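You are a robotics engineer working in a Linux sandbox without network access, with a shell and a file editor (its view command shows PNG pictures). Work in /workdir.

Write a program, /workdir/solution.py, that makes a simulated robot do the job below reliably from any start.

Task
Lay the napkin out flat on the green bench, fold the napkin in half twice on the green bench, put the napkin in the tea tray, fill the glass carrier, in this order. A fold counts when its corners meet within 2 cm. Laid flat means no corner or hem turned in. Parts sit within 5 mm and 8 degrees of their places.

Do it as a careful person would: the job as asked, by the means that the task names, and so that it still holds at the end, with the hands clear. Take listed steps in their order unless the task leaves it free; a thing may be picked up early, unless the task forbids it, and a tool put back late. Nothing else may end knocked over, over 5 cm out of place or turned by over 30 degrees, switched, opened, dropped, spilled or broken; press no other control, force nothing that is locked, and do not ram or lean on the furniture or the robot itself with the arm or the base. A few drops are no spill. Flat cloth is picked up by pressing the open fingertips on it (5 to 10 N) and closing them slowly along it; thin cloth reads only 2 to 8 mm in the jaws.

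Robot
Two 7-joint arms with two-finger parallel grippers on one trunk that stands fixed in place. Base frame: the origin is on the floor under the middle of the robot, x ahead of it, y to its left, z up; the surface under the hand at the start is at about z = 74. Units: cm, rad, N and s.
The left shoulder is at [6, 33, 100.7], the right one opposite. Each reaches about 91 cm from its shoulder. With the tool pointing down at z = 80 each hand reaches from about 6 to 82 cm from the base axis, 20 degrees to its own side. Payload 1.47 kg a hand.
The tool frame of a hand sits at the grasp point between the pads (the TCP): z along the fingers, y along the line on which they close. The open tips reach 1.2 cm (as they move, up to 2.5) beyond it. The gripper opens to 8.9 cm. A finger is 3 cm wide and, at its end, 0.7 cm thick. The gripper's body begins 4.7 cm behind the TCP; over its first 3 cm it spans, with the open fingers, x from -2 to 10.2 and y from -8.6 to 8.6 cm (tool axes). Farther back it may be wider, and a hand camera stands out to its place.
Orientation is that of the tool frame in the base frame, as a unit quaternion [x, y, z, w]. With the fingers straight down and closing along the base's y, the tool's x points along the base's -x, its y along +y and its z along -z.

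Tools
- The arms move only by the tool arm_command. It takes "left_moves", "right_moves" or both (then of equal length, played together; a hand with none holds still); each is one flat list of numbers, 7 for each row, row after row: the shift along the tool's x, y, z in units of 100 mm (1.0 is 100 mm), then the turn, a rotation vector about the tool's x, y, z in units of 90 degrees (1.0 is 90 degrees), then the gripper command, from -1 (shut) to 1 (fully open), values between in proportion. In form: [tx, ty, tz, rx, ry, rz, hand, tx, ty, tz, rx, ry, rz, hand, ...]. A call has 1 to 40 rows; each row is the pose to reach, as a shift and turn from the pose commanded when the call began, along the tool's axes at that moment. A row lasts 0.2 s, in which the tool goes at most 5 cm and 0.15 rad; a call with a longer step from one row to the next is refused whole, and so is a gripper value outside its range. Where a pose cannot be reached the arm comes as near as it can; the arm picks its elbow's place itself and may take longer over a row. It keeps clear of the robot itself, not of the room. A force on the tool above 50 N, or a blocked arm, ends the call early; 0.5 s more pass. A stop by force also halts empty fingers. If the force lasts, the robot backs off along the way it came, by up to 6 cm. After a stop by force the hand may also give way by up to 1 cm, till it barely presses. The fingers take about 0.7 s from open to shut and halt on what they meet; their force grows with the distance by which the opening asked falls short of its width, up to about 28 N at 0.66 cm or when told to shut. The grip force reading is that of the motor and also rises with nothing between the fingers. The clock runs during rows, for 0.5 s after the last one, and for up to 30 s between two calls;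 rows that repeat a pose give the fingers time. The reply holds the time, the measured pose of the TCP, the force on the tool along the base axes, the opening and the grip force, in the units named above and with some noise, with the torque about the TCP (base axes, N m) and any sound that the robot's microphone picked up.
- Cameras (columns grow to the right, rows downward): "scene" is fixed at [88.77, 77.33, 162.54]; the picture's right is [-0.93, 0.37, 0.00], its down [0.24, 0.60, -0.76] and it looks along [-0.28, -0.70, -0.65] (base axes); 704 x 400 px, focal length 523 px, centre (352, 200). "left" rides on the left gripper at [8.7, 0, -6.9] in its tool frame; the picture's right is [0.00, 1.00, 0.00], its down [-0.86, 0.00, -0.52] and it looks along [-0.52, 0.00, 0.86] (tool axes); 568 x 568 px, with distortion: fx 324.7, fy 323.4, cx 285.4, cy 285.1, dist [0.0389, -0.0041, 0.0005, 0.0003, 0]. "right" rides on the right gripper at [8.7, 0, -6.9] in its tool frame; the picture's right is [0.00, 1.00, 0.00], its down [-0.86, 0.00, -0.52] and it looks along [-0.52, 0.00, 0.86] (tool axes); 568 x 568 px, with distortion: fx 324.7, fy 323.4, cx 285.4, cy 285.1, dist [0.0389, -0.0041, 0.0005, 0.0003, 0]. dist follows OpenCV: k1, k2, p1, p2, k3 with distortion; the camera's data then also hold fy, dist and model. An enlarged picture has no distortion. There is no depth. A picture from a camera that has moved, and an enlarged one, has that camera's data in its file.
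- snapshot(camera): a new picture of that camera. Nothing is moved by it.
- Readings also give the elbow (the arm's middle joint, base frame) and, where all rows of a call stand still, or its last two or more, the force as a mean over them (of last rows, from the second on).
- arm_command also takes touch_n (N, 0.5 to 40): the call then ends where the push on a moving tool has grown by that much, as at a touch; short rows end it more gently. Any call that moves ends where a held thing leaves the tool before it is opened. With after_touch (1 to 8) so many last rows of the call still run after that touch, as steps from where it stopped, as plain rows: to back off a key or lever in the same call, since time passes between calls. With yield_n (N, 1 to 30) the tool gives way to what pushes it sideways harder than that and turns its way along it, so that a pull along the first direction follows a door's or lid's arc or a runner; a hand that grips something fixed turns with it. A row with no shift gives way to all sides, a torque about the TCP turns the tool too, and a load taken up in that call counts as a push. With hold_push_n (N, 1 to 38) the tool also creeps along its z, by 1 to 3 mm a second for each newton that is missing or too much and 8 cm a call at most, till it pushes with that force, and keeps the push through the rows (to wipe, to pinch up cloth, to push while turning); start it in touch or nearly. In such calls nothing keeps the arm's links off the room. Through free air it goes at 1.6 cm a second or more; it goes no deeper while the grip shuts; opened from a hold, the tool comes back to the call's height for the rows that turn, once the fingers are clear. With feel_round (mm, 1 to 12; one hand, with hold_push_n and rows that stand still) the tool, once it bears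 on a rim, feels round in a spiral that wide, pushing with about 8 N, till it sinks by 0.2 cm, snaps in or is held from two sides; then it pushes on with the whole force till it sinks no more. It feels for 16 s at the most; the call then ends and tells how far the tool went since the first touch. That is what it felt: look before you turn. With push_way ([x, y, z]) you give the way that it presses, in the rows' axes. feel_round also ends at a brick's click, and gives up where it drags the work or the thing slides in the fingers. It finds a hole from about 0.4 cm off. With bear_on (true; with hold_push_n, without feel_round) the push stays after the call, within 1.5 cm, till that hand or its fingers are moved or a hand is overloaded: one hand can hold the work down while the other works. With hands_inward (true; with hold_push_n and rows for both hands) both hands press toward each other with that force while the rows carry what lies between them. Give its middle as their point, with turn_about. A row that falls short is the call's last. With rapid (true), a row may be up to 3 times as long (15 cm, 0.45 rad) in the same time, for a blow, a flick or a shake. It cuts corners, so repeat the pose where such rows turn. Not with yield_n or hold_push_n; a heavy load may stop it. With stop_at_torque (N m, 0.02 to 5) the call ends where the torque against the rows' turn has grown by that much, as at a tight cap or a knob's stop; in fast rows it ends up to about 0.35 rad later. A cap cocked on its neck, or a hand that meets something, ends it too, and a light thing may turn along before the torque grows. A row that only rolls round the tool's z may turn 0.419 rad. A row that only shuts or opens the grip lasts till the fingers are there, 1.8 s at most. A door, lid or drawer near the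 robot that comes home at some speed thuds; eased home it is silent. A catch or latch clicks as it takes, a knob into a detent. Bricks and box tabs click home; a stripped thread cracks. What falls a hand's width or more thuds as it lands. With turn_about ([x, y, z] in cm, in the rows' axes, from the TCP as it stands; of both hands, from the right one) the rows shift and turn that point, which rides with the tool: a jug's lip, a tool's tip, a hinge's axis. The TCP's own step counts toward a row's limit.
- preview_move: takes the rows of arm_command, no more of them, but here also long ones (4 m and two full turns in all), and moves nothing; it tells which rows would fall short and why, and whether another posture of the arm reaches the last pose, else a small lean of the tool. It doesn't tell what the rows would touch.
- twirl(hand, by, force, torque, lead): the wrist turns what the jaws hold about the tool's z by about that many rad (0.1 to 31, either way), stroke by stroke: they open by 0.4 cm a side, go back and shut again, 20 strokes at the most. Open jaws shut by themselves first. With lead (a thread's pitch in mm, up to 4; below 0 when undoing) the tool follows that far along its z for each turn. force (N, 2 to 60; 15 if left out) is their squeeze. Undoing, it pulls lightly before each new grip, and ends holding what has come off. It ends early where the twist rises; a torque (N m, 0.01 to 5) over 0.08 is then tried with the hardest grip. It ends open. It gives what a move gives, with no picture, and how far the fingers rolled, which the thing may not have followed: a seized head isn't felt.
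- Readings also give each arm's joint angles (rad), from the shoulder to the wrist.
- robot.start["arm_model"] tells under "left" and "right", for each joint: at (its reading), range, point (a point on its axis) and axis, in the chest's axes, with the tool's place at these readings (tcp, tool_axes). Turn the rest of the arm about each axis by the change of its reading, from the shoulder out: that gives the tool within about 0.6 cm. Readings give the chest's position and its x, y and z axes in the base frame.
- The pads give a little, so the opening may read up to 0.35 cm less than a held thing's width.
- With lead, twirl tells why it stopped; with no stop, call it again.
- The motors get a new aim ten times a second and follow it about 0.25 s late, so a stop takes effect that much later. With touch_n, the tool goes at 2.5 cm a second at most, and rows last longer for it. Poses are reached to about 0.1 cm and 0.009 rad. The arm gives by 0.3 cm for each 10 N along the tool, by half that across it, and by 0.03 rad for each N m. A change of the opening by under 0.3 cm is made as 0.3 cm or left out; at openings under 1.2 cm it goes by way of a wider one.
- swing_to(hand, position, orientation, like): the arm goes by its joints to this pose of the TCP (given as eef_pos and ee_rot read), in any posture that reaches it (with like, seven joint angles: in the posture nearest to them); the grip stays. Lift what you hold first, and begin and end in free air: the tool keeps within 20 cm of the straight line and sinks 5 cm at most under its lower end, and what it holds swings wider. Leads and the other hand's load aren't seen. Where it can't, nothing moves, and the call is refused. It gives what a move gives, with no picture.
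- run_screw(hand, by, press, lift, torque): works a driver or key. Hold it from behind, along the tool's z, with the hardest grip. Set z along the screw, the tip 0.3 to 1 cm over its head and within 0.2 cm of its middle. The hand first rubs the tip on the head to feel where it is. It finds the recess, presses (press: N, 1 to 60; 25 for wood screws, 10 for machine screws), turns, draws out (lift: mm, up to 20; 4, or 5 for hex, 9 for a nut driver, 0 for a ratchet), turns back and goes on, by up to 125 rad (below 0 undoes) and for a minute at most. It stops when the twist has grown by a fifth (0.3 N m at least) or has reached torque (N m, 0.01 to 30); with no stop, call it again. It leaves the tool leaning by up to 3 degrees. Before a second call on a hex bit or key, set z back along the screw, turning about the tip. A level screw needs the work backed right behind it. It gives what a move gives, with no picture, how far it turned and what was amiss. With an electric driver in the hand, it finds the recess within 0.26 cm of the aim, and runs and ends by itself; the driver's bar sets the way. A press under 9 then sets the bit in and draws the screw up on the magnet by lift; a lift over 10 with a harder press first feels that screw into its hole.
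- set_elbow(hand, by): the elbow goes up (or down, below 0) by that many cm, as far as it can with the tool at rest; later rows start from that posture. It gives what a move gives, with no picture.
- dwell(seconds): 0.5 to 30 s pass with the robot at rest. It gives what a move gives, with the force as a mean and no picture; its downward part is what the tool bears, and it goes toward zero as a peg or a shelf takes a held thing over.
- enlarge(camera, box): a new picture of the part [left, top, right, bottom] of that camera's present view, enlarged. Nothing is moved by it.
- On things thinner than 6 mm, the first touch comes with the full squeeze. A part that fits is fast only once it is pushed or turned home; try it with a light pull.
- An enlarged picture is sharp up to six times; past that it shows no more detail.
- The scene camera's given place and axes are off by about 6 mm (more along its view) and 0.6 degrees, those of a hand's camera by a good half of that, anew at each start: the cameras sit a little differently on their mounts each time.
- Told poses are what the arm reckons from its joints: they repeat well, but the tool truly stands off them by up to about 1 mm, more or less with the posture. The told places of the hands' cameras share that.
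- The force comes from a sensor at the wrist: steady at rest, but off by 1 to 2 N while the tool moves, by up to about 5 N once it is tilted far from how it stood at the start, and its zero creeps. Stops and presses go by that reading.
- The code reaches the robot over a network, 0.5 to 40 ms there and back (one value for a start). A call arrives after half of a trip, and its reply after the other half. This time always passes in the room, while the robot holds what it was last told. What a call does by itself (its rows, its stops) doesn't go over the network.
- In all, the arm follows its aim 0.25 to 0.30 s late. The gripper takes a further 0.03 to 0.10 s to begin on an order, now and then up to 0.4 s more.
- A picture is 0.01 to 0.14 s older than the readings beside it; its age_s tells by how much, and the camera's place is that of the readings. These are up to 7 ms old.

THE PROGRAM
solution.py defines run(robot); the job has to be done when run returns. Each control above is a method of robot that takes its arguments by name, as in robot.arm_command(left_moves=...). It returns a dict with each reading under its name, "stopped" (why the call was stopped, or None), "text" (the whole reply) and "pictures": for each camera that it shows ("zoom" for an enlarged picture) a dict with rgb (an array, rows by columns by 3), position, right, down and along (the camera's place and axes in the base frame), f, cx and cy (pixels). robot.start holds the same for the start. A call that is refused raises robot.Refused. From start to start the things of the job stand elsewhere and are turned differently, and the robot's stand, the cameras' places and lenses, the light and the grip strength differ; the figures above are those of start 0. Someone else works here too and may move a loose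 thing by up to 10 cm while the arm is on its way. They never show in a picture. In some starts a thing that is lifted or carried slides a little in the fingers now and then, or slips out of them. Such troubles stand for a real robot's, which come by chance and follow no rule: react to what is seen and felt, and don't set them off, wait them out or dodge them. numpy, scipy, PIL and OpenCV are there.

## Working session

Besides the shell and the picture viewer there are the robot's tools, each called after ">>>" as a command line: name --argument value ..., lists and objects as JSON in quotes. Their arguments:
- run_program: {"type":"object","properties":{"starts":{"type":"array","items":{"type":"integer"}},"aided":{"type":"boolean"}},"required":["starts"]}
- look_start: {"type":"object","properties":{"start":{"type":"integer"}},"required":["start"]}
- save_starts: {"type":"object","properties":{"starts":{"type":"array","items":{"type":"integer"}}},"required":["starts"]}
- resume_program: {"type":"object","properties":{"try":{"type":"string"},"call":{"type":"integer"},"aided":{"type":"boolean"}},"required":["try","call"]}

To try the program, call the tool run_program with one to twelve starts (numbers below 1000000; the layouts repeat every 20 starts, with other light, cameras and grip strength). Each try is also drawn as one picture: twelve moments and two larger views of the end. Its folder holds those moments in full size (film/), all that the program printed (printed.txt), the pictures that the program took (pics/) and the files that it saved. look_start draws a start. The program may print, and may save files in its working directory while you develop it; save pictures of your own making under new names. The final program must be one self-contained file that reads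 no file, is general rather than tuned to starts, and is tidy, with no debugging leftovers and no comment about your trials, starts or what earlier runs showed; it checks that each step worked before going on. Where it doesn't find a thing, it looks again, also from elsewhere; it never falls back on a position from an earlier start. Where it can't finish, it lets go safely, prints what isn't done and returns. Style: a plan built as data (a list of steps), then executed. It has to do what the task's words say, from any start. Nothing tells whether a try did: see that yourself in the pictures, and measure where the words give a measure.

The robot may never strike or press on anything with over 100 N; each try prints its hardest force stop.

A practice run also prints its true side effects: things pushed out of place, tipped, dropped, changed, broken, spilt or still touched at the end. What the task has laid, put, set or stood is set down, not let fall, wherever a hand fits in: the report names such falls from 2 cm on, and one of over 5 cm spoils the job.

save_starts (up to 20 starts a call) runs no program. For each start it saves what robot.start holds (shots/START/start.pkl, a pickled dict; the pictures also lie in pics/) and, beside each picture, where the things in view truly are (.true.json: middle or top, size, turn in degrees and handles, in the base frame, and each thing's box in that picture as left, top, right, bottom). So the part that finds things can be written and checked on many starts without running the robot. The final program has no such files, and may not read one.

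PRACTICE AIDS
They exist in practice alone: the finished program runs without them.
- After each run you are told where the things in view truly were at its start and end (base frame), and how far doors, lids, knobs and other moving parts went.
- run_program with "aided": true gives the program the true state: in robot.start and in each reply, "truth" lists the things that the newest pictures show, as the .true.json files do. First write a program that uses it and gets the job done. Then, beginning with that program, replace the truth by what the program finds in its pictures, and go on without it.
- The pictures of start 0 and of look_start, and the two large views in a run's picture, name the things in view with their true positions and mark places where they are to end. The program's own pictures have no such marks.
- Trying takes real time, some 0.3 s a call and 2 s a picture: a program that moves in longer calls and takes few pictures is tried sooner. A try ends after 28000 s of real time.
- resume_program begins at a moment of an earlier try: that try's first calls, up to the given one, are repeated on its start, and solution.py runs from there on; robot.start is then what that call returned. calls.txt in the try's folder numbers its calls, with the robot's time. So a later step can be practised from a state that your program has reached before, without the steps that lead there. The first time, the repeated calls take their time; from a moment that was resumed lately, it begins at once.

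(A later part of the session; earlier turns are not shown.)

```bash
cd /workdir && cat parts/p5_arms.py parts/p1_geometry.py
```

```text
# ---------------------------------------------------------------- poses of a hand
@dataclass(frozen=True)
class Pose:
    """A hand's pose. The jaws close across yaw; lean is the way the fingers point off the vertical."""
    x: float
    y: float
    z: float
    yaw: float = 90.0
    lean_x: float = 0.0
    lean_y: float = 0.0
    grip: float = OPEN

    @property
    def xy(self):
        return np.array([self.x, self.y])

    @property
    def place(self):
        return np.array([self.x, self.y, self.z])

    @property
    def lean(self):
        return np.array([self.lean_x, self.lean_y])

    @cached_property
    def axes(self):
        tilt = cv2.Rodrigues(np.radians([self.lean_y, -self.lean_x, 0.0]))[0]
        cos, sin = unit(self.yaw)
        return tilt @ np.array([[-cos, -sin, 0], [-sin, cos, 0], [0, 0, -1]])

    @property
    def tip(self):
        """The point between the fingertips."""
        return self.place + tip_length(self.grip) * self.axes[:, 2]

    @property
    def numbers(self):
        return np.array([self.x, self.y, self.z, self.yaw, self.lean_x, self.lean_y, self.grip])

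    def but(self, xy=None, lean=None, **changes):
        if xy is not None:
            changes.update(x=xy[0], y=xy[1])
        if lean is not None:
            changes.update(lean_x=lean[0], lean_y=lean[1])
        return replace(self, **changes)

    def raised(self, height):
        return self.but(z=self.z + height)

    def over(self, height, surface=BENCH):
        """The same pose with the lowest point of the fingertips that high over a surface."""
        down = np.abs(self.axes[2])
        return self.but(z=surface + height + down @ [1.0, self.grip / 2 + 0.5, tip_length(self.grip)])

    def tip_at(self, xy):
        """The same pose with the point between the fingertips over xy."""
        return self.but(xy=xy - tip_length(self.grip) * self.axes[:2, 2])


def tip_length(grip):
    """How far the fingertips reach beyond the TCP."""
    return np.interp(grip, (0, 2, 4.5, 6, 7.5, OPEN), (2.55, 2.55, 2.4, 2.15, 1.75, 1.2))


def wrist_of(hand, pose):
    along = pose.axes[:, 2]
    flange = pose.place - 24.7 * along
    across = SHOULDER[hand] - flange
    across = across - (across @ along) * along
    return flange + 7.6 * across / norm(across)


def bearing(hand, xy):
    return heading(xy - SHOULDER[hand][:2])


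def elbow_of(hand, wrist):
    """The place of the elbow when it stands straight up between shoulder and wrist."""
    span = norm(wrist - SHOULDER[hand])
    way = (wrist - SHOULDER[hand]) / span
    up = np.array([0, 0, 1.0]) - way[2] * way
    along = np.clip((span ** 2 + 29.8 ** 2 - 35.1 ** 2) / (2 * span), -29.8, 29.8)
    return SHOULDER[hand] + along * way + math.sqrt(29.8 ** 2 - along ** 2) * up / norm(up)


def within_reach(hand, pose):
    """Whether the arm takes this pose: wrist bent, last joint inside its range, camera off the bench."""
    wrist = wrist_of(hand, pose)
    forearm = wrist - elbow_of(hand, wrist)
    return (14 < norm(wrist - SHOULDER[hand]) < 62.7 and forearm @ pose.axes[:, 2] < 0.9 * norm(forearm)
            and norm((wrist - SHOULDER[hand])[:2]) > 10 and norm(pose.xy - SHOULDER[hand][:2]) > 24
            and 22 < pose.yaw - bearing(hand, pose.xy) < 338
            and pose.z + pose.axes[2] @ (10.9, 0, -6.3) > BENCH + 1.8)


def leant_to_reach(hand, pose):
    """The pose with as much outward lean added as the arm needs to reach it."""
    for extra in range(0, 60, 2):
        leant = pose.but(lean=pose.lean + extra * unit(bearing(hand, pose.xy)))
        if norm(wrist_of(hand, leant) - SHOULDER[hand]) < 61.5 or norm(leant.lean) > 52:
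            break
    return leant


def tips_pose(hand, xy, height, yaw, grip=0.0, lean=(0, 0)):
    """The pose that has the fingertips this high over xy, leaning outward if the reach asks for it."""
    for extra in range(0, 60, 2):
        pose = Pose(0, 0, 0, yaw, *(lean + extra * unit(bearing(hand, xy))), grip).over(height).tip_at(xy)
        if norm(wrist_of(hand, pose) - SHOULDER[hand]) < 61.5 or norm(pose.lean) > 52:
            break
    return pose


def hand_points(pose):
    """Points that fill the shape of the fingers, the gripper and its camera."""
    half, tip = pose.grip / 2, tip_length(pose.grip)
    flare = 5.0 + 0.8 * half
    boxes = [((-2.3, 2.3), (-flare, flare), (-8, -4.4)), ((-3.7, 3.7), (-5.2, 5.2), (-15, -8)),
             ((-5.6, -3.7), (-2.5, 2.5), (-12, -7.7)), ((7.4, 10.9), (-1.5, 1.5), (-10, -6.3)),
             ((3.7, 9), (0, 0), (-12, -12))]
    for side in (-1, 1):
        boxes += [((-1.5, 1.5), (side * half, side * (half + 0.7)), (tip - 0.8, tip)),
                  ((-1.5, 1.5), (side * half, side * (half + 1.4)), (-1.5, tip - 0.8)),
                  ((-1.8, 1.8), (side * half, side * (half + 3.0)), (-4.4, -2.5))]
    points = [np.stack(np.meshgrid(*[np.linspace(a, b, 1 + math.ceil(abs(b - a) / 1.6)) for a, b in box]), -1)
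              for box in boxes]
    return pose.place + np.vstack([box.reshape(-1, 3) for box in points]) @ pose.axes.T


def arm_points(hand, pose):
    """Points along the middle of the wrist and the forearm, with the elbow up."""
    wrist = wrist_of(hand, pose)
    stem = pose.place - np.arange(16, 29, 3)[:, None] * pose.axes[:, 2]
    return np.vstack([stem, np.linspace(wrist, elbow_of(hand, wrist), 12)])


def gap_between(poses):
    """The least distance between the two arms."""
    parts = [[(hand_points(poses[hand]), 0.3), (arm_points(hand, poses[hand]), 5.0)] for hand in HANDS]
    return min(cKDTree(a).query(b)[0].min() - ra - rb for (a, ra), (b, rb) in itertools.product(*parts))


def leant_apart(poses):
    """Poses with the wrists leant to their own sides, as far as is needed to keep the arms apart."""
    for extra in range(0, 36, 4):
        leant = {hand: leant_to_reach(hand, pose.but(lean_y=pose.lean_y - extra * SIDE[hand]))
                 for hand, pose in poses.items()}
        if len(poses) < 2 or gap_between(leant) > 6:
            break
    return leant


def distance_from(posts, points):
    """The least distance of points from upright cylinders, given as rows (x, y, radius, top)."""
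    points = points[:, None]
    beside, above = norm(points[..., :2] - posts[:, :2]) - posts[:, 2], points[..., 2] - posts[:, 3]
    outside = np.hypot(np.maximum(beside, 0), np.maximum(above, 0))
    return (outside + np.minimum(np.maximum(beside, above), 0)).min(initial=99.0)


def clearance(pose, posts):
    return distance_from(posts, hand_points(pose))


# ---------------------------------------------------------------- moving the arms
class Arms:
    """Moves both arms through poses and keeps their newest readings."""

    def __init__(self, robot):
        self.robot, self.reading = robot, robot.start
        self.grip = {hand: self.width(hand) if robot.start[hand + "_gripper_force"] < 8 else 0.0
                     for hand in HANDS}
        self.mounts = {hand: np.zeros(6) for hand in HANDS}
        self.aside = {"left": 36.0, "right": -45.0}     # y at which an idle hand waits

    def width(self, hand):
        return self.reading[hand + "_gripper_width"]

    def holds(self, hand):
        """Whether a hand is shut on something."""
        return self.grip[hand] == 0 and self.width(hand) > 0.07

    def force(self, hand):
        return np.array(self.reading[hand + "_wrist_force"])

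    def pose(self, hand):
        place = np.array(self.reading[hand + "_eef_pos"], float)
        axes = Rotation.from_quat(self.reading[hand + "_ee_rot"]).as_matrix()
        lean = axes[:2, 2] / np.sinc(np.arccos(np.clip(-axes[2, 2], -1, 1)) / np.pi) * 180 / np.pi
        yaw = -heading((Pose(0, 0, 0, 0, *lean).axes.T @ axes)[:2, 0])
        roll = np.degrees(self.reading[hand + "_joint angles"][6]) * SIDE[hand]
        rough = bearing(hand, place[:2]) + 180 + roll
        return Pose(*place, rough + wrap(yaw - rough), *lean, self.grip[hand])

    def look(self, hand):
        return View(self.robot.snapshot(camera=hand)["pictures"][hand], self.mounts[hand])

    def move(self, *stops, step=4.5, fast=False, **options):
        """Go through stops, each a dict of poses by hand, with "step" for its own cm per row.

        Returns why the move was stopped, or None.
        """
        now = {hand: self.pose(hand).numbers for hand in HANDS if any(hand in stop for stop in stops)}
        rows = []
        for stop in stops:
            goal = {hand: stop[hand].numbers if hand in stop else now[hand] for hand in now}
            count = stop.get("rows", 1)
            for hand in now:
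                change = goal[hand] - now[hand]
                count = max(count, math.ceil(norm(change[:3]) / stop.get("step", 9.0 if fast else step)),
                            math.ceil(norm(change[3:6]) / (20 if fast else 7.5)))
            rows += [{hand: Pose(*(now[hand] + (goal[hand] - now[hand]) * (k + 1) / count)) for hand in now}
                     for k in range(count)]
            now = goal
        while rows:
            count = 1
            while count < min(len(rows), 40) and all(
                    np.abs(pose.numbers - rows[0][hand].numbers)[3:6].sum() < 150
                    for hand, pose in rows[count].items()):
                count += 1
            part, rows = rows[:count], rows[count:]
            moves = {hand + "_moves": [number for row in part for number in self.row(hand, row[hand])]
                     for hand in now}
            try:
                self.reading = self.robot.arm_command(**moves, **options, **({"rapid": True} if fast else {}))
            except self.robot.Refused as refusal:
                trace("refused", refusal)  # DBG
                return str(refusal)
            trace_move(self, part[-1])  # DBG
            self.grip.update({hand: pose.grip for hand, pose in part[-1].items()})
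            if self.reading["stopped"]:
                return self.reading["stopped"]
            if "out of reach" in self.reading["text"]:
                return "out of reach"
        return None

    def row(self, hand, goal):
        """A pose as a row of arm_command."""
        now = self.pose(hand)
        turn = Rotation.from_matrix(now.axes.T @ goal.axes).as_rotvec()
        numbers = [*((goal.place - now.place) @ now.axes / 10), *(turn / (np.pi / 2)),
                   np.clip(2 * goal.grip / OPEN - 1, -1, 1)]
        return [float(number) for number in numbers]

    def arrived(self, poses, slack=0.5):
        return all(norm(self.pose(hand).place - pose.place) < slack
                   and norm((self.pose(hand).numbers - pose.numbers)[3:6]) < 4 for hand, pose in poses.items())

    def untwist(self, hand):
        """Swing an arm whose joints have drifted back to the posture with the elbow straight up."""
        joints = self.reading[hand + "_joint angles"]
        if self.holds(hand) or abs(joints[2]) < 0.7 and abs(joints[4]) < 1.4 and joints[5] > 0:
            return
        pose, side = self.pose(hand), SIDE[hand]
        way = bearing(hand, pose.xy)
        pose = pose.but(z=max(pose.z, CLEAR + 4), yaw=np.clip(pose.yaw, way + 40, way + 320))
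        pose = leant_to_reach(hand, pose)
        like = np.radians([-side * way, 0, 0, 120, 0, 70, side * (pose.yaw - way - 180)])
        try:
            self.reading = self.robot.swing_to(hand=hand, position=pose.place.tolist(), like=like.tolist(),
                                               orientation=Rotation.from_matrix(pose.axes).as_quat().tolist())
            trace_move(self, {hand: pose})  # DBG
        except self.robot.Refused as refusal:
            trace("refused swing", refusal)  # DBG
            return

    def raise_elbows(self):
        """Bring up an elbow that has swung aside, toward the other arm."""
        for hand in HANDS:
            upright = elbow_of(hand, wrist_of(hand, self.pose(hand)))
            if SIDE[hand] * (upright - self.reading[hand + "_elbow"])[1] > 9:
                trace("   elbow", hand, upright, self.reading[hand + "_elbow"])  # DBG
                with contextlib.suppress(self.robot.Refused):
                    self.reading = self.robot.set_elbow(hand=hand, by=20)
                trace("   elbow now", self.reading[hand + "_elbow"], self.reading["time_s"])  # DBG

    def least_gap(self, *stops):
        """The least distance between the arms on the way through stops."""
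        now, gaps = {hand: self.pose(hand) for hand in HANDS}, []
        for stop in stops:
            goal = {**now, **stop}
            gaps += [gap_between({hand: Pose(*between(now[hand].numbers, goal[hand].numbers, share))
                                  for hand in HANDS}) for share in np.linspace(0, 1, 7)[1:]]
            now = goal
        return min(gaps)

    def route(self, poses):
        """Stops that lead to poses and keep the arms apart, by a bow to the side if need be; or None."""
        now = {hand: self.pose(hand) for hand in HANDS}
        need = min(5.0, gap_between(now), max(1.5, gap_between({**now, **poses}))) - 0.5
        for bow in (0, 8, 16):
            wide = [{hand: leant_to_reach(hand, ends[hand].but(y=ends[hand].y + bow * SIDE[hand]))
                     for hand in poses} for ends in (now, poses)]
            stops = wide * bool(bow) + [poses]
            if self.least_gap(*stops) > need:
                return stops
        trace("   no route", self.least_gap(poses), need)  # DBG
        return None

    def withdraw(self):
        """Raise both hands, after drawing the left one out from under the right arm if it is there."""
        self.raise_elbows()
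        left, right = (self.pose(hand) for hand in HANDS)

        def stops(aside):
            drawn = {"left": left.but(y=left.y + aside, z=left.z + aside / 4), "right": right.raised(aside / 2)}
            return drawn, {hand: leant_to_reach(hand, pose.but(z=CLEAR)) for hand, pose in drawn.items()}

        self.move(*max(map(stops, (0, 8, 16, 24)), key=lambda way: min(4.0, self.least_gap(*way))), step=4.0)

    def park(self, hand):
        """Take a hand to the side, out of the other hand's way."""
        pose = Pose(38, self.aside[hand], CLEAR + 8, np.clip(self.pose(hand).yaw, 60, 270), grip=self.grip[hand])
        if norm(self.pose(hand).place - pose.place) > 2:
            self.travel({hand: pose}, make_way=False)

    def travel(self, poses, make_way=True):
        """Take hands to poses, over everything on the bench. Returns whether they got there."""
        high = poses
        if any(pose.z < CLEAR for pose in poses.values()):
            high = leant_apart({hand: pose.but(z=max(pose.z, CLEAR)) for hand, pose in poses.items()})
        for _ in range(2):
            low = {hand: self.pose(hand) for hand in poses if self.pose(hand).z < CLEAR - 0.5}
            if low:
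                self.move(leant_apart({hand: pose.but(z=CLEAR) for hand, pose in low.items()}), fast=True)
            for hand in HANDS:
                if make_way and hand not in poses and not self.holds(hand) and self.least_gap(high, poses) < 12:
                    self.park(hand)
            for hand in poses:
                self.untwist(hand)
            self.raise_elbows()
            stops = self.route(high)
            if stops is None:
                return False
            if high != poses:
                stops += [high, {**poses, "step": 5.0}]
            if self.move(*stops, fast=True) is None and self.arrived(poses):
                return True
        return False


"""Lay a napkin flat, fold it twice, put it in the tea tray and fill the glass carrier.

Lengths are in cm and angles in degrees, all in the robot's base frame.
"""
import contextlib
import itertools
import math
from dataclasses import dataclass, replace
from functools import cached_property

import cv2
import numpy as np
from scipy import ndimage, optimize
from scipy.interpolate import RBFInterpolator
from scipy.spatial import cKDTree
from scipy.spatial.transform import Rotation

# ---------------------------------------------------------------- sizes
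BENCH = 74.0                        # height of the bench top
NAPKIN = 33.5                       # side of the napkin
CHECK, STRIPE = 3.35, 0.92          # period of its checks, width of a stripe
TRAY_HALF, TRAY_BASE, TRAY_ROUND = 12.4, 12.0, 1.8      # half widths, corner radius
TRAY_RIM, TRAY_FLOOR = BENCH + 2.2, BENCH + 0.4
GLASS_RADIUS, GLASS_RIM = 2.7, BENCH + 8.0
RING_RADIUS, RING_OFFSET, RING_HEIGHT = 2.76, 5.2, BENCH + 4.55
WIRE, FLOOR_RADIUS, HANDLE_TOP = 0.16, 3.0, BENCH + 13.3

SHOULDER = {"left": np.array([6.0, 33.0, 100.7]), "right": np.array([6.0, -33.0, 100.7])}
HANDS = tuple(SHOULDER)
SIDE = {"left": 1, "right": -1}
CLEAR = BENCH + 20.0                # a hand travels over everything at this height
OPEN = 8.9                          # widest opening of the jaws
CAMERA = np.array([8.7, 0.0, -6.9])  # place of a hand's camera in its tool frame


class Failure(Exception):
    """A step could not be done."""


class Moved(Failure):
    """Something is no longer where it was last seen."""


# ---------------------------------------------------------------- geometry
def unit(angle):
    """Unit vector(s) in the plane of the bench."""
    return np.stack([np.cos(np.radians(angle)), np.sin(np.radians(angle))], -1)


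def heading(vector):
    return np.degrees(np.arctan2(vector[..., 1], vector[..., 0]))


def norm(vector):
    return np.linalg.norm(vector, axis=-1)


def wrap(angle, period=360.0):
    return (angle + period / 2) % period - period / 2


def turned(vector, angle):
    return norm(vector) * unit(heading(vector) + angle)


def between(start, goal, share):
    return start + share * (goal - start)


def at_height(xy, z):
    xy = np.asarray(xy, float)
    return np.concatenate([xy, np.broadcast_to(z, xy.shape[:-1])[..., None]], -1)


def crossing(point_a, way_a, point_b, way_b):
    """Where two lines in the plane meet."""
    return point_a + way_a * np.linalg.solve(np.array([way_a, -way_b]).T, point_b - point_a)[0]


def square(centre, turn, half):
    """Corners of a square: near left, near right, far right, far left at turn 0."""
    return centre + half * math.sqrt(2) * unit(turn + np.array([135.0, 225.0, 315.0, 45.0]))


def square_distance(xy, centre, turn, half):
    """Signed distance of points from a square's outline, below 0 inside."""
    local = np.abs((xy - centre) @ unit(turn + np.array([0.0, 90.0])).T) - half
    return norm(np.maximum(local, 0)) + np.minimum(local.max(-1), 0)
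```

```bash
cd /workdir && cat parts/p3_cloth.py parts/p2_view.py; cat dev/dbg.py dev/rs.py dev/mkrs.py dev/x24.py dev/ed.py
```

```text
# ---------------------------------------------------------------- the napkin in a picture
@dataclass(eq=False)
class Tip:
    """A place on the napkin's outline where a hand could pinch it."""
    xy: np.ndarray
    hems: tuple             # headings of the outline from there, the anticlockwise one first
    cramped: tuple = (0, 0)  # for each hem, how far the outline strays from it where a pinch would be
    match: float = 0.0      # how well the checks there fit a corner of the napkin
    stripes: tuple = (0, 0)  # for each hem of that corner, 1 if it carries a stripe
    due: np.ndarray = None  # at a spread napkin's corner, where its hems would meet
    missing: float = None   # and how far the cloth stays short of that
    shared: int = None      # at a folded napkin's corner, the hem that leads to the other corner to be taken

    @property
    def is_corner(self):
        return self.match > 0.78

    @property
    def doubt(self):
        """0 for a clean corner of the napkin, more for one that is rumpled or turned in."""
        return min(4.0, 15 * max(0.0, 0.93 - self.match)) + 2 * max(0.0, (self.missing or 0.0) - 0.5)

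    @property
    def opening(self):
        return (self.hems[1] - self.hems[0]) % 360

    @property
    def outward(self):
        return self.hems[0] + self.opening / 2 + 180


@dataclass
class Weave:
    """Tells where the points of a smooth layer of the napkin lie, from the crossings of its stripes."""
    fit: RBFInterpolator
    found: np.ndarray       # the crossings that were found, in cm along the stripes
    origin: np.ndarray = None

    @property
    def is_complete(self):
        return len(self.found) >= 95 and np.allclose(np.ptp(self.found, axis=0), 9 * CHECK)

    @property
    def margins(self):
        """With the origin in the napkin's middle: how far its far and left hems lie beyond their last stripes."""
        return self.origin + NAPKIN / 2 - self.found.max(0)

    @property
    def corners(self):
        return self.at(square(0, 0, NAPKIN / 2))

    @property
    def skew(self):
        """By how much the diagonal from near left is longer than the other."""
        return norm(self.corners[0] - self.corners[2]) - norm(self.corners[1] - self.corners[3])

    @property
    def bulge(self):
        """Where the middles of the stripes lie from the straight lines between their ends."""
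        lines = np.stack(np.meshgrid(np.linspace(-12, 12, 5), (-14, 0, 14), indexing="ij"), -1)
        places = self.at(np.vstack([lines, lines[..., ::-1]]))
        return (places[:, 1] - places[:, ::2].mean(1)).mean(0)

    def at(self, points):
        """The places of points, given in cm along the stripes from the origin, ahead and to the left."""
        return self.fit(self.origin + np.reshape(points, (-1, 2))).reshape(np.shape(points))

    def local(self, places):
        """The points that lie at these places."""
        points = self.found.mean(0) - self.origin
        back = np.linalg.inv(self.at(points + np.eye(2)) - self.at(points))
        for _ in range(7):
            points = points + (places - self.at(points)) @ back
        return points


class Cloth:
    """The napkin as one map shows it: its mask, outline and tips."""

    def __init__(self, chart, front=0.0):
        self.chart = chart
        warm = (chart.blur(chart.pale, 0.08) > 0.065) & (chart.blur(chart.red - chart.blue, 0.08) > 0.04)
        red = chart.blur(chart.red, 0.15)
        dots = (red > 0.34) & (red - chart.blur(red, 1.0) > 0.08) & (chart.light > -1.2) & chart.seen
        mask = warm & (chart.light > -1.1) & chart.seen & (chart.grid[..., 0] > front)
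        mask = ndimage.binary_opening(mask & (chart.distance(dots) < 4.0), iterations=2)
        self.mask = largest_patch(mask, dots)
        self.area = self.mask.sum() * chart.cell ** 2
        self.found = self.area > 25 and dots[self.mask].mean() > 0.02
        if self.found:
            self.centre = chart.grid[self.mask].mean(0)
            self.outline = chart.outline(self.mask)
            fingers = (chart.light < -0.9) & (chart.blur(chart.blue - chart.red, 0.2) < 0.25)
            hidden = np.pad(~chart.seen[1:-1, 1:-1], 1, constant_values=True)
            hidden |= ndimage.binary_opening(fingers & ~self.mask, iterations=round(0.6 / chart.cell))
            self.whole = chart.distance(hidden)[self.mask].min() > 0.4

    def tips(self):
        """The pointed places of the outline."""
        line = self.outline
        ahead, behind = np.roll(line, -16, 0) - line, np.roll(line, 16, 0) - line
        angle = (heading(behind) - heading(ahead)) % 360
        sharpest = angle == ndimage.minimum_filter1d(angle, 21, mode="wrap")
        return [self.tip(index) for index in np.flatnonzero(sharpest & (angle < 140))]

    def edges(self):
        """Places all along the outline."""
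        return [self.plain_tip(index) for index in range(0, len(self.outline), 30)]

    def corners(self):
        """Where the hems of a spread-out napkin meet or would meet, anticlockwise from near left."""
        line, tips, corners = self.outline, self.tips(), []
        box = cv2.boxPoints(cv2.minAreaRect(line.astype(np.float32)))
        for way in sorted(heading(box - box.mean(0)), key=lambda way: (way - 90) % 360):
            index = (line @ unit(way)).argmax()
            arms = [line[(index + side * np.arange(45, 125)) % len(line)] for side in (1, -1)]
            ways = np.array([arm[40:].mean(0) - arm[:40].mean(0) for arm in arms])
            point = crossing(arms[0].mean(0), ways[0], arms[1].mean(0), ways[1])
            tip = min(tips, key=lambda tip: norm(tip.xy - point) - 2 * tip.match, default=None)
            missing = max(0.0, (point - line[index]) @ unit(way))
            if tip is None or (not tip.is_corner and missing > 1.0) or norm(tip.xy - point) > 3:
                tip = self.plain_tip(norm(line - point).argmin())
            if tip.match < 0.85 and missing < 1.6:
                tip = replace(tip, xy=point, cramped=(0, 0))
            hems = tip.hems if tip.match > 0.9 else tuple(heading(ways))
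            corners.append(replace(tip, hems=hems, due=point, missing=missing))
        return corners

    def worst_corner(self):
        """That corner of a spread-out napkin which is most turned in, judged by the weave if it shows."""
        tips = self.corners()
        if self.weave:
            tips = [replace(tip, due=due, missing=norm(self.outline - due).min() - 0.6 * (tip.match > 0.9))
                    for tip, due in zip(tips, self.weave.corners)]
        return max(tips, key=lambda tip: tip.missing)

    def checks(self, way, inset=0.0):
        """The checks of the top layer, followed outward from the middle; None if they are not regular."""
        red = self.chart.blur(self.chart.red, 0.3)
        peaks = (red == ndimage.maximum_filter(red, round(2.2 / self.chart.cell))) & (red > 0.3)
        dots = cKDTree(self.chart.grid[peaks & (self.chart.distance(~self.mask) > inset)])
        if dots.n < 12:
            return None
        steps = CHECK * np.mgrid[-6:7, -6:7].reshape(2, -1).T
        places = dots.data[dots.query(self.centre)[1]] + steps @ unit(self.frame(way)[1] + np.array([0, 90]))
        for ring in (1, 2, 3, 4, 5, 6, 6, 6):
            gap, index = dots.query(places)
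            near = (gap < 1.1) & (np.abs(steps).max(1) < (ring + 0.5) * CHECK)
            if near.sum() < 7:
                return None
            fit = RBFInterpolator(steps[near], dots.data[index[near]], smoothing=5)
            places = fit(steps)
        return Weave(fit, steps[near])

    @cached_property
    def weave(self):
        """The weave of a spread-out napkin, with the origin in its middle; None if it is not all in sight."""
        weave = self.checks(0)
        if weave is None or not weave.is_complete:
            return None
        # Of two opposite hems, one carries a stripe.
        middles = square((weave.found.min(0) + weave.found.max(0)) / 2, 0, (CHECK - STRIPE) / 2)
        return replace(weave, origin=middles[norm(weave.fit(middles) - self.centre).argmin()])

    def top_layer(self, way, margins, size):
        """The weave of a folded napkin's top layer, with the origin in the corner ahead and to the left."""
        weave = self.checks(way, 1.8)
        if weave is None:
            return None
        middle = weave.found.mean(0)
        place = weave.fit(middle[None])[0]
        rough = middle + size - [self.depth(place, self.frame(way)[1] + turn) for turn in (180, 270)]
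        return replace(weave, origin=rough + wrap(margins - rough, CHECK))

    def frame(self, way):
        """The middle, the turn (near to way) and the two sizes of the napkin, taken as a rectangle."""
        turn = way + wrap(cv2.minAreaRect(self.outline.astype(np.float32))[2] - way, 90)
        axes = unit(turn + np.array([0, 90]))
        low, high = np.percentile(self.outline @ axes.T, (9, 91), axis=0)
        return (low + high) / 2 @ axes, turn, high - low

    def ends_of_side(self, way):
        """The two ends of that side of the napkin which faces a way, the right one first."""
        middle, turn, size = self.frame(way)
        axes, ends = unit(turn + np.array([0, 90])), []
        for side in (-1, 1):
            local = (self.outline - middle) @ axes.T * (1, side)
            short = size / 2 - local
            ahead, aside = (np.median(local[(np.abs(short[:, 1 - k] - 3.5) < 2) & (local[:, k] > 0), k]) for k in (0, 1))
            ends.append(middle + (ahead, side * aside) @ axes)
        return np.array(ends)

    def depth(self, point, way):
        """How far the outline lies from a point within it, going one way."""
        local = (self.outline - point) @ unit(way + np.array([0, 90])).T
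        return np.median(local[(local[:, 0] > 0) & (np.abs(local[:, 1]) < 4), 0])

    def stray(self):
        """How far corners and hems lie from where the weave of a spread-out napkin puts them."""
        weave = self.weave if self.area > 0.92 * NAPKIN ** 2 else None
        if weave is None:
            return np.inf
        corners = square(0, 0, NAPKIN / 2)
        places = weave.at(np.linspace(corners, np.roll(corners, 1, 0), 30))
        stray = cKDTree(self.outline).query(places)[0]
        for tip in self.tips():     # a corner that shows all its checks is not turned in
            stray -= 0.6 * (tip.match > 0.9) * (norm(places - tip.xy) < 3)
        trace("   weave", len(weave.found), "area", self.area / NAPKIN ** 2, "corners", stray[0], "hems", stray[3:-3].max(0))  # DBG
        return stray.max()

    def plain_tip(self, index):
        """The tip at an outline point, with the ways that the outline takes from there."""
        line = self.outline
        arms = [line[(index + way * np.arange(4, 64)) % len(line)] - line[index] for way in (1, -1)]
        hems = [heading(arm[20:40].mean(0) - arm[:15].mean(0)) for arm in arms]
        return Tip(line[index], tuple(hems), tuple(np.abs(arm @ unit(hem + 90)).mean()
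                                                    for arm, hem in zip(arms, hems)))

    def tip(self, index):
        """Fit the checks beside an outline point to each kind of corner that the napkin has."""
        line = self.outline
        arms = [line[(index + way * np.arange(4, 24)) % len(line)] for way in (1, -1)]
        ways = np.array([arm[10:].mean(0) - arm[:10].mean(0) for arm in arms])
        ways /= norm(ways)[:, None]
        tip = self.plain_tip(index)
        if not 45 < (heading(ways[1]) - heading(ways[0])) % 360 < 130:
            return tip
        point = crossing(arms[0].mean(0), ways[0], arms[1].mean(0), ways[1])
        if norm(point - tip.xy) < 0.6:
            tip.xy = point
        steps = np.arange(0.2, 3.9, 0.2)
        u, v = (axis.ravel() for axis in np.meshgrid(steps, steps))
        u, v = u[u + v < 6.0], v[u + v < 6.0]
        sides = [np.array([scale * unit(heading(way) + turn) for scale in (0.78, 0.9, 1.0, 1.08)
                           for turn in (-8, 0, 8)]) for way in ways]
        points = (tip.xy + u[:, None] * sides[0][:, None, None]
                  + v[:, None] * sides[1][None, :, None]).reshape(-1, len(u), 2)
        tone = np.interp(self.chart.sample(self.chart.red, points), (0.15, 0.31, 0.6), (0, 1, 2))
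        tone -= tone.mean(1, keepdims=True)
        for first, second in itertools.product((0, 1), repeat=2):
            pattern = stripe_share(u, first) + stripe_share(v, second)
            pattern -= pattern.mean()
            match = (tone @ pattern / (norm(tone) * norm(pattern) + 1e-9)).max()
            if match > tip.match:
                tip.match, tip.stripes = match, (second, first)
        return tip


def stripe_share(distance, hem_is_striped):
    """1 on a stripe and 0 between stripes, at a distance from a hem."""
    middle = STRIPE / 2 if hem_is_striped else CHECK - STRIPE / 2
    return np.clip((STRIPE / 2 - np.abs(wrap(distance - middle, CHECK))) / 0.3 + 0.5, 0, 1)


# ---------------------------------------------------------------- pictures
class View:
    """A picture and its camera; mount is the camera's error (shift in cm, turn in degrees)."""

    def __init__(self, picture, mount=np.zeros(6)):
        self.picture = picture
        told = np.array([picture["right"], picture["down"], picture["along"]], float)
        self.place = np.array(picture["position"], float) + mount[:3] @ told
        self.axes = Rotation.from_rotvec(mount[3:], degrees=True).as_matrix() @ told

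    def pixels(self, points):
        """Where points of the room show in the picture (column, row)."""
        picture = self.picture
        local = (points - self.place) @ self.axes.T
        depth = np.maximum(local[..., 2], 0.1)
        x, y = local[..., 0] / depth, local[..., 1] / depth
        if picture.get("dist") is not None:
            k1, k2, p1, p2, k3 = picture["dist"]
            r2 = np.minimum(x * x + y * y, 3.0)
            gain = 1 + r2 * (k1 + r2 * (k2 + r2 * k3))
            x, y = (x * gain + 2 * p1 * x * y + p2 * (r2 + 2 * x * x),
                    y * gain + p1 * (r2 + 2 * y * y) + 2 * p2 * x * y)
        return np.stack([x * picture["f"] + picture["cx"],
                         y * picture.get("fy", picture["f"]) + picture["cy"]], -1)


class Map:
    """A view redrawn as seen from straight above, true to scale at one height."""

    def __init__(self, view, centre, half, z=BENCH, cell=0.1):
        self.view, self.z, self.cell = view, z, cell
        self.origin = np.asarray(centre, float) - half
        steps = np.arange(0, 2 * half, cell)
        self.grid = self.origin + np.stack(np.meshgrid(steps, steps), -1)
        pixels = view.pixels(at_height(self.grid, z)).astype(np.float32)
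        rgb = view.picture["rgb"].astype(np.float32)
        self.seen = ((pixels > 1) & (pixels < np.array(rgb.shape[1::-1]) - 2)).all(-1)
        rgb = cv2.remap(cv2.GaussianBlur(rgb, (0, 0), 0.6), pixels[..., 0], pixels[..., 1],
                        cv2.INTER_LINEAR, borderMode=cv2.BORDER_REPLICATE)
        self.rgb = rgb  # DBG
        logs = np.log(rgb + 4)
        red, blue = logs[..., 0] - logs[..., 1], logs[..., 2] - logs[..., 1]
        green = self.seen & (0.65 * red + 0.35 * blue < -0.04) & (blue < 0.12) & (rgb[..., 1] > 50)
        if green.mean() < 0.01:
            green = np.ones_like(green)
        # Colours are taken relative to the bench, which cancels the light and the colour cast.
        self.red, self.blue = red - np.median(red[green]), blue - np.median(blue[green])
        self.pale = 0.65 * self.red + 0.35 * self.blue      # the same in sun and in shade
        self.light = logs[..., 1] - np.median(logs[..., 1][green])

    def sample(self, image, xy):
        index = np.moveaxis((np.asarray(xy) - self.origin) / self.cell, -1, 0)[::-1]
        return ndimage.map_coordinates(image, index, np.float32, order=1, mode="nearest")

    def lifted(self, xy, z):
        """Where points at height z show in this map, and by what factor they are enlarged."""
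        eye = self.view.place
        scale = (eye[2] - self.z) / (eye[2] - z)
        return eye[:2] + (xy - eye[:2]) * scale, scale

    def blur(self, image, size):
        return cv2.GaussianBlur(image.astype(np.float32), (0, 0), size / self.cell)

    def distance(self, mask):
        """Distance of every cell from the mask."""
        return cv2.distanceTransform((~mask).astype(np.uint8), cv2.DIST_L2, 5) * self.cell

    def outline(self, mask):
        """The outer edge of a mask, anticlockwise, with a point every millimetre."""
        contours, _ = cv2.findContours(mask.astype(np.uint8), cv2.RETR_EXTERNAL,
                                       cv2.CHAIN_APPROX_NONE)
        contour = max(contours, key=cv2.contourArea)
        if cv2.contourArea(contour, oriented=True) < 0:
            contour = contour[::-1]
        points = ndimage.gaussian_filter1d(contour[:, 0] * self.cell, 1.2, axis=0, mode="wrap")
        points = np.vstack([points, points[:1]]) + self.origin
        length = np.r_[0, np.cumsum(norm(np.diff(points, axis=0)))]
        even = np.arange(0, length[-1], 0.1)
        return np.stack([np.interp(even, length, column) for column in points.T], -1)


def largest_patch(mask, weight):
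    """The connected part of the mask that holds the most weight, with its holes filled."""
    labels, count = ndimage.label(mask)
    if count == 0:
        return mask
    sums = ndimage.sum(weight, labels, np.arange(1, count + 1))
    return ndimage.binary_fill_holes(labels == 1 + np.argmax(sums))


import time as _time, pickle as _pickle
np.set_printoptions(precision=2,suppress=True,linewidth=220)
_T0=_time.time(); DBG={'n':0,'robot':None,'truth':None,'t':0,'call':0}
def trace(*a):
    import re
    line=' '.join(['%.0f'%DBG['t']]+[str(v) for v in a])
    line=re.sub(r'np.float\d+\(([^)]*)\)',r'\1',line).replace('array(','').replace('])',']').replace("'",'')
    line=re.sub(r'(\d\.\d\d)\d+',r'\1',re.sub(r' +',' ',line)).replace('[ ','[').replace(' ,',',').replace(' ]',']')
    with open('log.txt','a') as f: print(line,file=f)
def truth(name='napkin'):
    return [t for t in DBG['truth'] or [] if t['name']==name]
def own():
    t=truth(); return np.array(t[0]['own_corners']) if t else None
def trace_move(arms,goal):
    r=arms.reading; DBG['t']=r['time_s']
    odd=[l[:200] for l in r['text'].split('\n') if 'short' in l or 'sound' in l]
    with open('moves.txt','a') as f:
        print(DBG['call'],'%.1f'%r['time_s'],'real %.0f'%(_time.time()-_T0),*[f"{h[0]} {arms.pose(h).numbers[:6].round(1)} w{arms.width(h)} F{r[h+'_wrist_force']} J{np.degrees(r[h+'_joint angles']).round().astype(int)}" for h in goal],r['stopped'] or '',*odd,file=f)
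    if odd or r['stopped'] and not ('as was asked' in r['stopped'] and min(g.z for g in goal.values())>100): trace('   !!',(r['stopped'] or '')[:90],*odd,*[g.numbers for g in goal.values()])
def trace_truth(tag):
    t=truth()
    if t: trace(tag,'call',DBG['call'],'truth',t[0]['own_corners'],t[0]['lies_open'],t[0]['top_z'])
def save(im,tag):
    DBG['n']+=1; cv2.putText(im,'%d %s t%.0f c%d'%(DBG['n'],tag,DBG['t'],DBG['call']),(4,im.shape[0]-6),0,0.5,(255,255,255),1,cv2.LINE_AA); cv2.imwrite('d%02d_%s.jpg'%(DBG['n'],tag),im)
def trace_cloth(c,tag='top',extra=()):
    save(draw_cloth(c,truth=own(),extra=extra),tag)
    if tag=='top': trace_truth('   seen area %.0f whole %s'%(c.area,c.found and c.whole))
class Spy:
    def __init__(s,robot): s._r=robot; s.Refused=robot.Refused; s.start=robot.start; DBG['truth']=robot.start.get('truth'); DBG['t']=robot.start.get('time_s',0)
    def __getattr__(s,k):
        def call(**kw):
            DBG['call']+=1
            o=getattr(s._r,k)(**kw)
            if o.get('truth'):
                names={t['name'] for t in o['truth']}
                for t in o['truth']:
                    old=[u for u in DBG.setdefault('seen',[]) if u['name']==t['name']]
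                    if t['name']!='napkin' and 'centre' in t and not any(norm(np.subtract(u['centre'],t['centre']))<0.7 for u in old):
                        if len(old)>=(4 if 'glass' == t['name'][-5:] else 1) and t['centre'][2]<81: trace('   MOVED',t['name'],t['centre'],t.get('tilt'),'call',DBG['call'])
                        DBG['seen'].append(t)
                DBG['truth']=o['truth']+[t for t in DBG['truth'] or [] if t['name'] not in names]
            return o
        return call
def trace_gaps(tag):
    C=own()
    if C is None: return
    D=norm(C[:,None]-C)
    trace(tag,'call',DBG['call'],C.tolist(),truth()[0]['lies_open'],truth()[0]['top_z'],'pairs',np.sort(D[np.triu_indices(4,1)])[[0,1,5]])
def trace_fold(tag,c,way):
    trace_gaps(tag); trace('   frame',*c.frame(way),'area %.3f'%(c.area/NAPKIN**2),'mid',[t['centre'] for t in truth()])
    save(draw_cloth(Cloth(Map(c.chart.view,c.centre,20 if tag=='fold1' else 14,c.chart.z,cell=0.08 if tag=='fold1' else 0.056)),tips=[],truth=own()),tag)
def dump_views(tag,cloths,way,margins=None):
    DBG['v']=DBG.get('v',0)+1
    _pickle.dump(dict(tag=tag,way=way,margins=margins,exp=dict(EXP),t=DBG['t'],own=own(),truth=truth(),views=[({**c.chart.view.picture,'rgb':cv2.imencode('.png',c.chart.view.picture['rgb'])[1]},c.chart.view.place,c.chart.view.axes,c.centre,c.chart.z) for c in cloths]),open('views%02d_%s.pkl'%(DBG['v'],tag),'wb'))
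STOCK={143: [-0.14, 0.15, -0.65, -0.16, 0.1, 0.03, -0.17, -0.37, -0.13, 0.08, 0.11, -0.38, 0.03, 41.88, -53.64, 5.16, 52.0, 7.28, 4.88, 36.76, 4.69, 28.49, 3.25, 39.44, 14.66, 27.86, 12.71, 19.14], 144: [0.28, -0.14, 0.21, -0.22, -0.04, 0.12, 0.51, -0.34, 0.93, -0.18, -0.25, 0.14, 0.05, 48.76, -57.61, -6.2, 56.33, 4.73, -33.59, 40.47, 0.48, 32.59, 2.25, 42.47, 9.71, 33.74, 9.12, 24.64], 147: [0.54, 0.09, -0.25, 0.21, -0.18, 0.15, 0.43, 0.26, -0.44, -0.07, 0.03, 0.67, 0.02, 42.05, -59.94, -15.53, 49.41, 2.27, -8.86, 26.61, -7.01, 35.71, 3.17, 27.17, 3.53, 44.26, 17.71, 19.14]}

import os
def ticket():
    for i in range(999):
        try: os.close(os.open('/tmp/ticket_%d'%i,os.O_CREAT|os.O_EXCL)); return i
        except FileExistsError: pass
def restore(robot):
    robot=Spy(robot); arms=Arms(robot); b=Bench(arms); n=np.array(STOCK[int(os.getcwd().split('start')[-1])])
    arms.mounts={'left':n[:6],'right':n[6:12]}; b.tray=n[13:16]; b.carrier=n[16:19]; b.glasses=list(n[19:27].reshape(4,2)); b.front=n[-1]; b.known=True
    b.napkin=np.array(truth()[0]['centre'][:2]); arms.aside['right']=b.tray[1]-4
    return arms,b
def shot(arms,hand,tag):
    save(np.ascontiguousarray(arms.look(hand).picture['rgb'][...,::-1]),'s_'+tag)
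def zoom(arms,tag,at,half=60):
    c=View(arms.robot.snapshot(camera='scene')['pictures']['scene']).pixels(at).astype(int)
    im=arms.robot.enlarge(camera='scene',box=[int(v) for v in (c[0]-half,c[1]-half,c[0]+half,c[1]+half)])['pictures']['zoom']['rgb']
    save(np.ascontiguousarray(im[...,::-1]),'s_'+tag)
# mkrs.py RUN_startS ... : writes dev/rs.py with the bench state of those runs
import sys,re
out={}
for name in sys.argv[1:]:
    L=[l for l in open(f'/workdir/runs/{name}/log.txt') if ' stock ' in l][-1]
    n=[float(v) for v in re.findall(r'-?\d+\.?\d*',L.split('stock')[1])]
    out[int(name.split('start')[1])]=n
open('/workdir/dev/rs.py','w').write('STOCK=%r\n'%out+'''
import os
def ticket():
    for i in range(999):
        try: os.close(os.open('/tmp/ticket_%d'%i,os.O_CREAT|os.O_EXCL)); return i
        except FileExistsError: pass
def restore(robot):
    robot=Spy(robot); arms=Arms(robot); b=Bench(arms); n=np.array(STOCK[int(os.getcwd().split('start')[-1])])
    arms.mounts={'left':n[:6],'right':n[6:12]}; b.tray=n[13:16]; b.carrier=n[16:19]; b.glasses=list(n[19:27].reshape(4,2)); b.front=n[-1]; b.known=True
    b.napkin=np.array(truth()[0]['centre'][:2]); arms.aside['right']=b.tray[1]-4
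    return arms,b
def shot(arms,hand,tag):
    save(np.ascontiguousarray(arms.look(hand).picture['rgb'][...,::-1]),'s_'+tag)
def zoom(arms,tag,at,half=60):
    c=View(arms.robot.snapshot(camera='scene')['pictures']['scene']).pixels(at).astype(int)
    im=arms.robot.enlarge(camera='scene',box=[int(v) for v in (c[0]-half,c[1]-half,c[0]+half,c[1]+half)])['pictures']['zoom']['rgb']
    save(np.ascontiguousarray(im[...,::-1]),'s_'+tag)
''')
MARG={143:[2.89,0.46]}
V=dict(first=7.0,G=8.9,at_fold=2.4,at_hems=1.8,alternate=False,lead=0.1,trail=45)
def ratchet(F,holds):
    arms=F.arms; fi=F.fingers
    down=fi.touch_down({h:k.pose for h,k in holds.items()},0.25)
    arms.move(*({h:holds[h].raking(p,p.grip-share*V['first']) for h,p in down.items()} for share in (0,0,0,0.2,0.4,0.6,0.8,1,1)),hold_push_n=9)
    trace_gaps('   stroke1 %s'%[(arms.width(h),arms.force(h)[2]) for h in holds])
    for hands in ([['right'],['left']] if V['alternate'] else [HANDS]):
        arms.move({h:arms.pose(h).raised(1.2) for h in hands})
        arms.move({**{h:holds[h].pose.raised(1.2) for h in hands},'rows':3},{**{h:holds[h].pose.raised(0.1) for h in hands},'step':0.5})
        trace_gaps('   reopened %s'%[(arms.width(h),arms.force(h)[2]) for h in holds])
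    down={h:arms.pose(h) for h in holds}
    arms.move(*({h:holds[h].raking(p,between(p.grip,1.8,share)) for h,p in down.items()} for share in (0,0,0,0.1,0.2,0.3,0.45,0.6,0.8,1,1)),hold_push_n=9)
    trace_gaps("   gathered %s" % [(arms.width(h), arms.force(h)[2]) for h in holds])
    arms.move({hand: arms.pose(hand).raised(0.5 + 0.03 * arms.force(hand)[2]) for hand in holds})
    arms.move({hand: arms.pose(hand).but(grip=0.0).over(0.4) for hand in holds})
    trace_gaps("   shut %s" % [arms.width(h) for h in holds])
    shot(arms,'right','shut'); shot(arms,'left','shut')
    return fi.still_held(holds)
def run(robot):
    global GATHER,LEAD
    v=int(os.getcwd().split('start')[-1])
    arms,b=restore(robot); S=Spreader(arms,b); F=Folder(arms,b,S)
    C=own(); order=[(C[:,:2]-C[:,:2].mean(0))@np.array(w) for w in ((0,1),(0,-1))]
    trace('EXP',V,'shift1: 0 shift2: 0')
    F.folds=1; F.ahead=0.0; F.margins=np.array(MARG[v]); F.look()
    GATHER=V['G']; Hold.pleat=property(lambda s:(s.pose.grip+V['first']-1.2)/2)
    F.fingers.gather=lambda holds:ratchet(F,holds)
    F.fold_again(); F.look()
def sub(f,a,b):
    f='/workdir/'+f; s=open(f).read(); assert s.count(a)==1,(f,s.count(a),a); open(f,'w').write(s.replace(a,b))
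def cut(f,a,b,new):
    f='/workdir/'+f; s=open(f).read(); assert s.count(a)==1,(f,s.count(a),a); i=s.index(a); j=s.index(b,i) if b else len(s); open(f,'w').write(s[:i]+new+s[j:])
```

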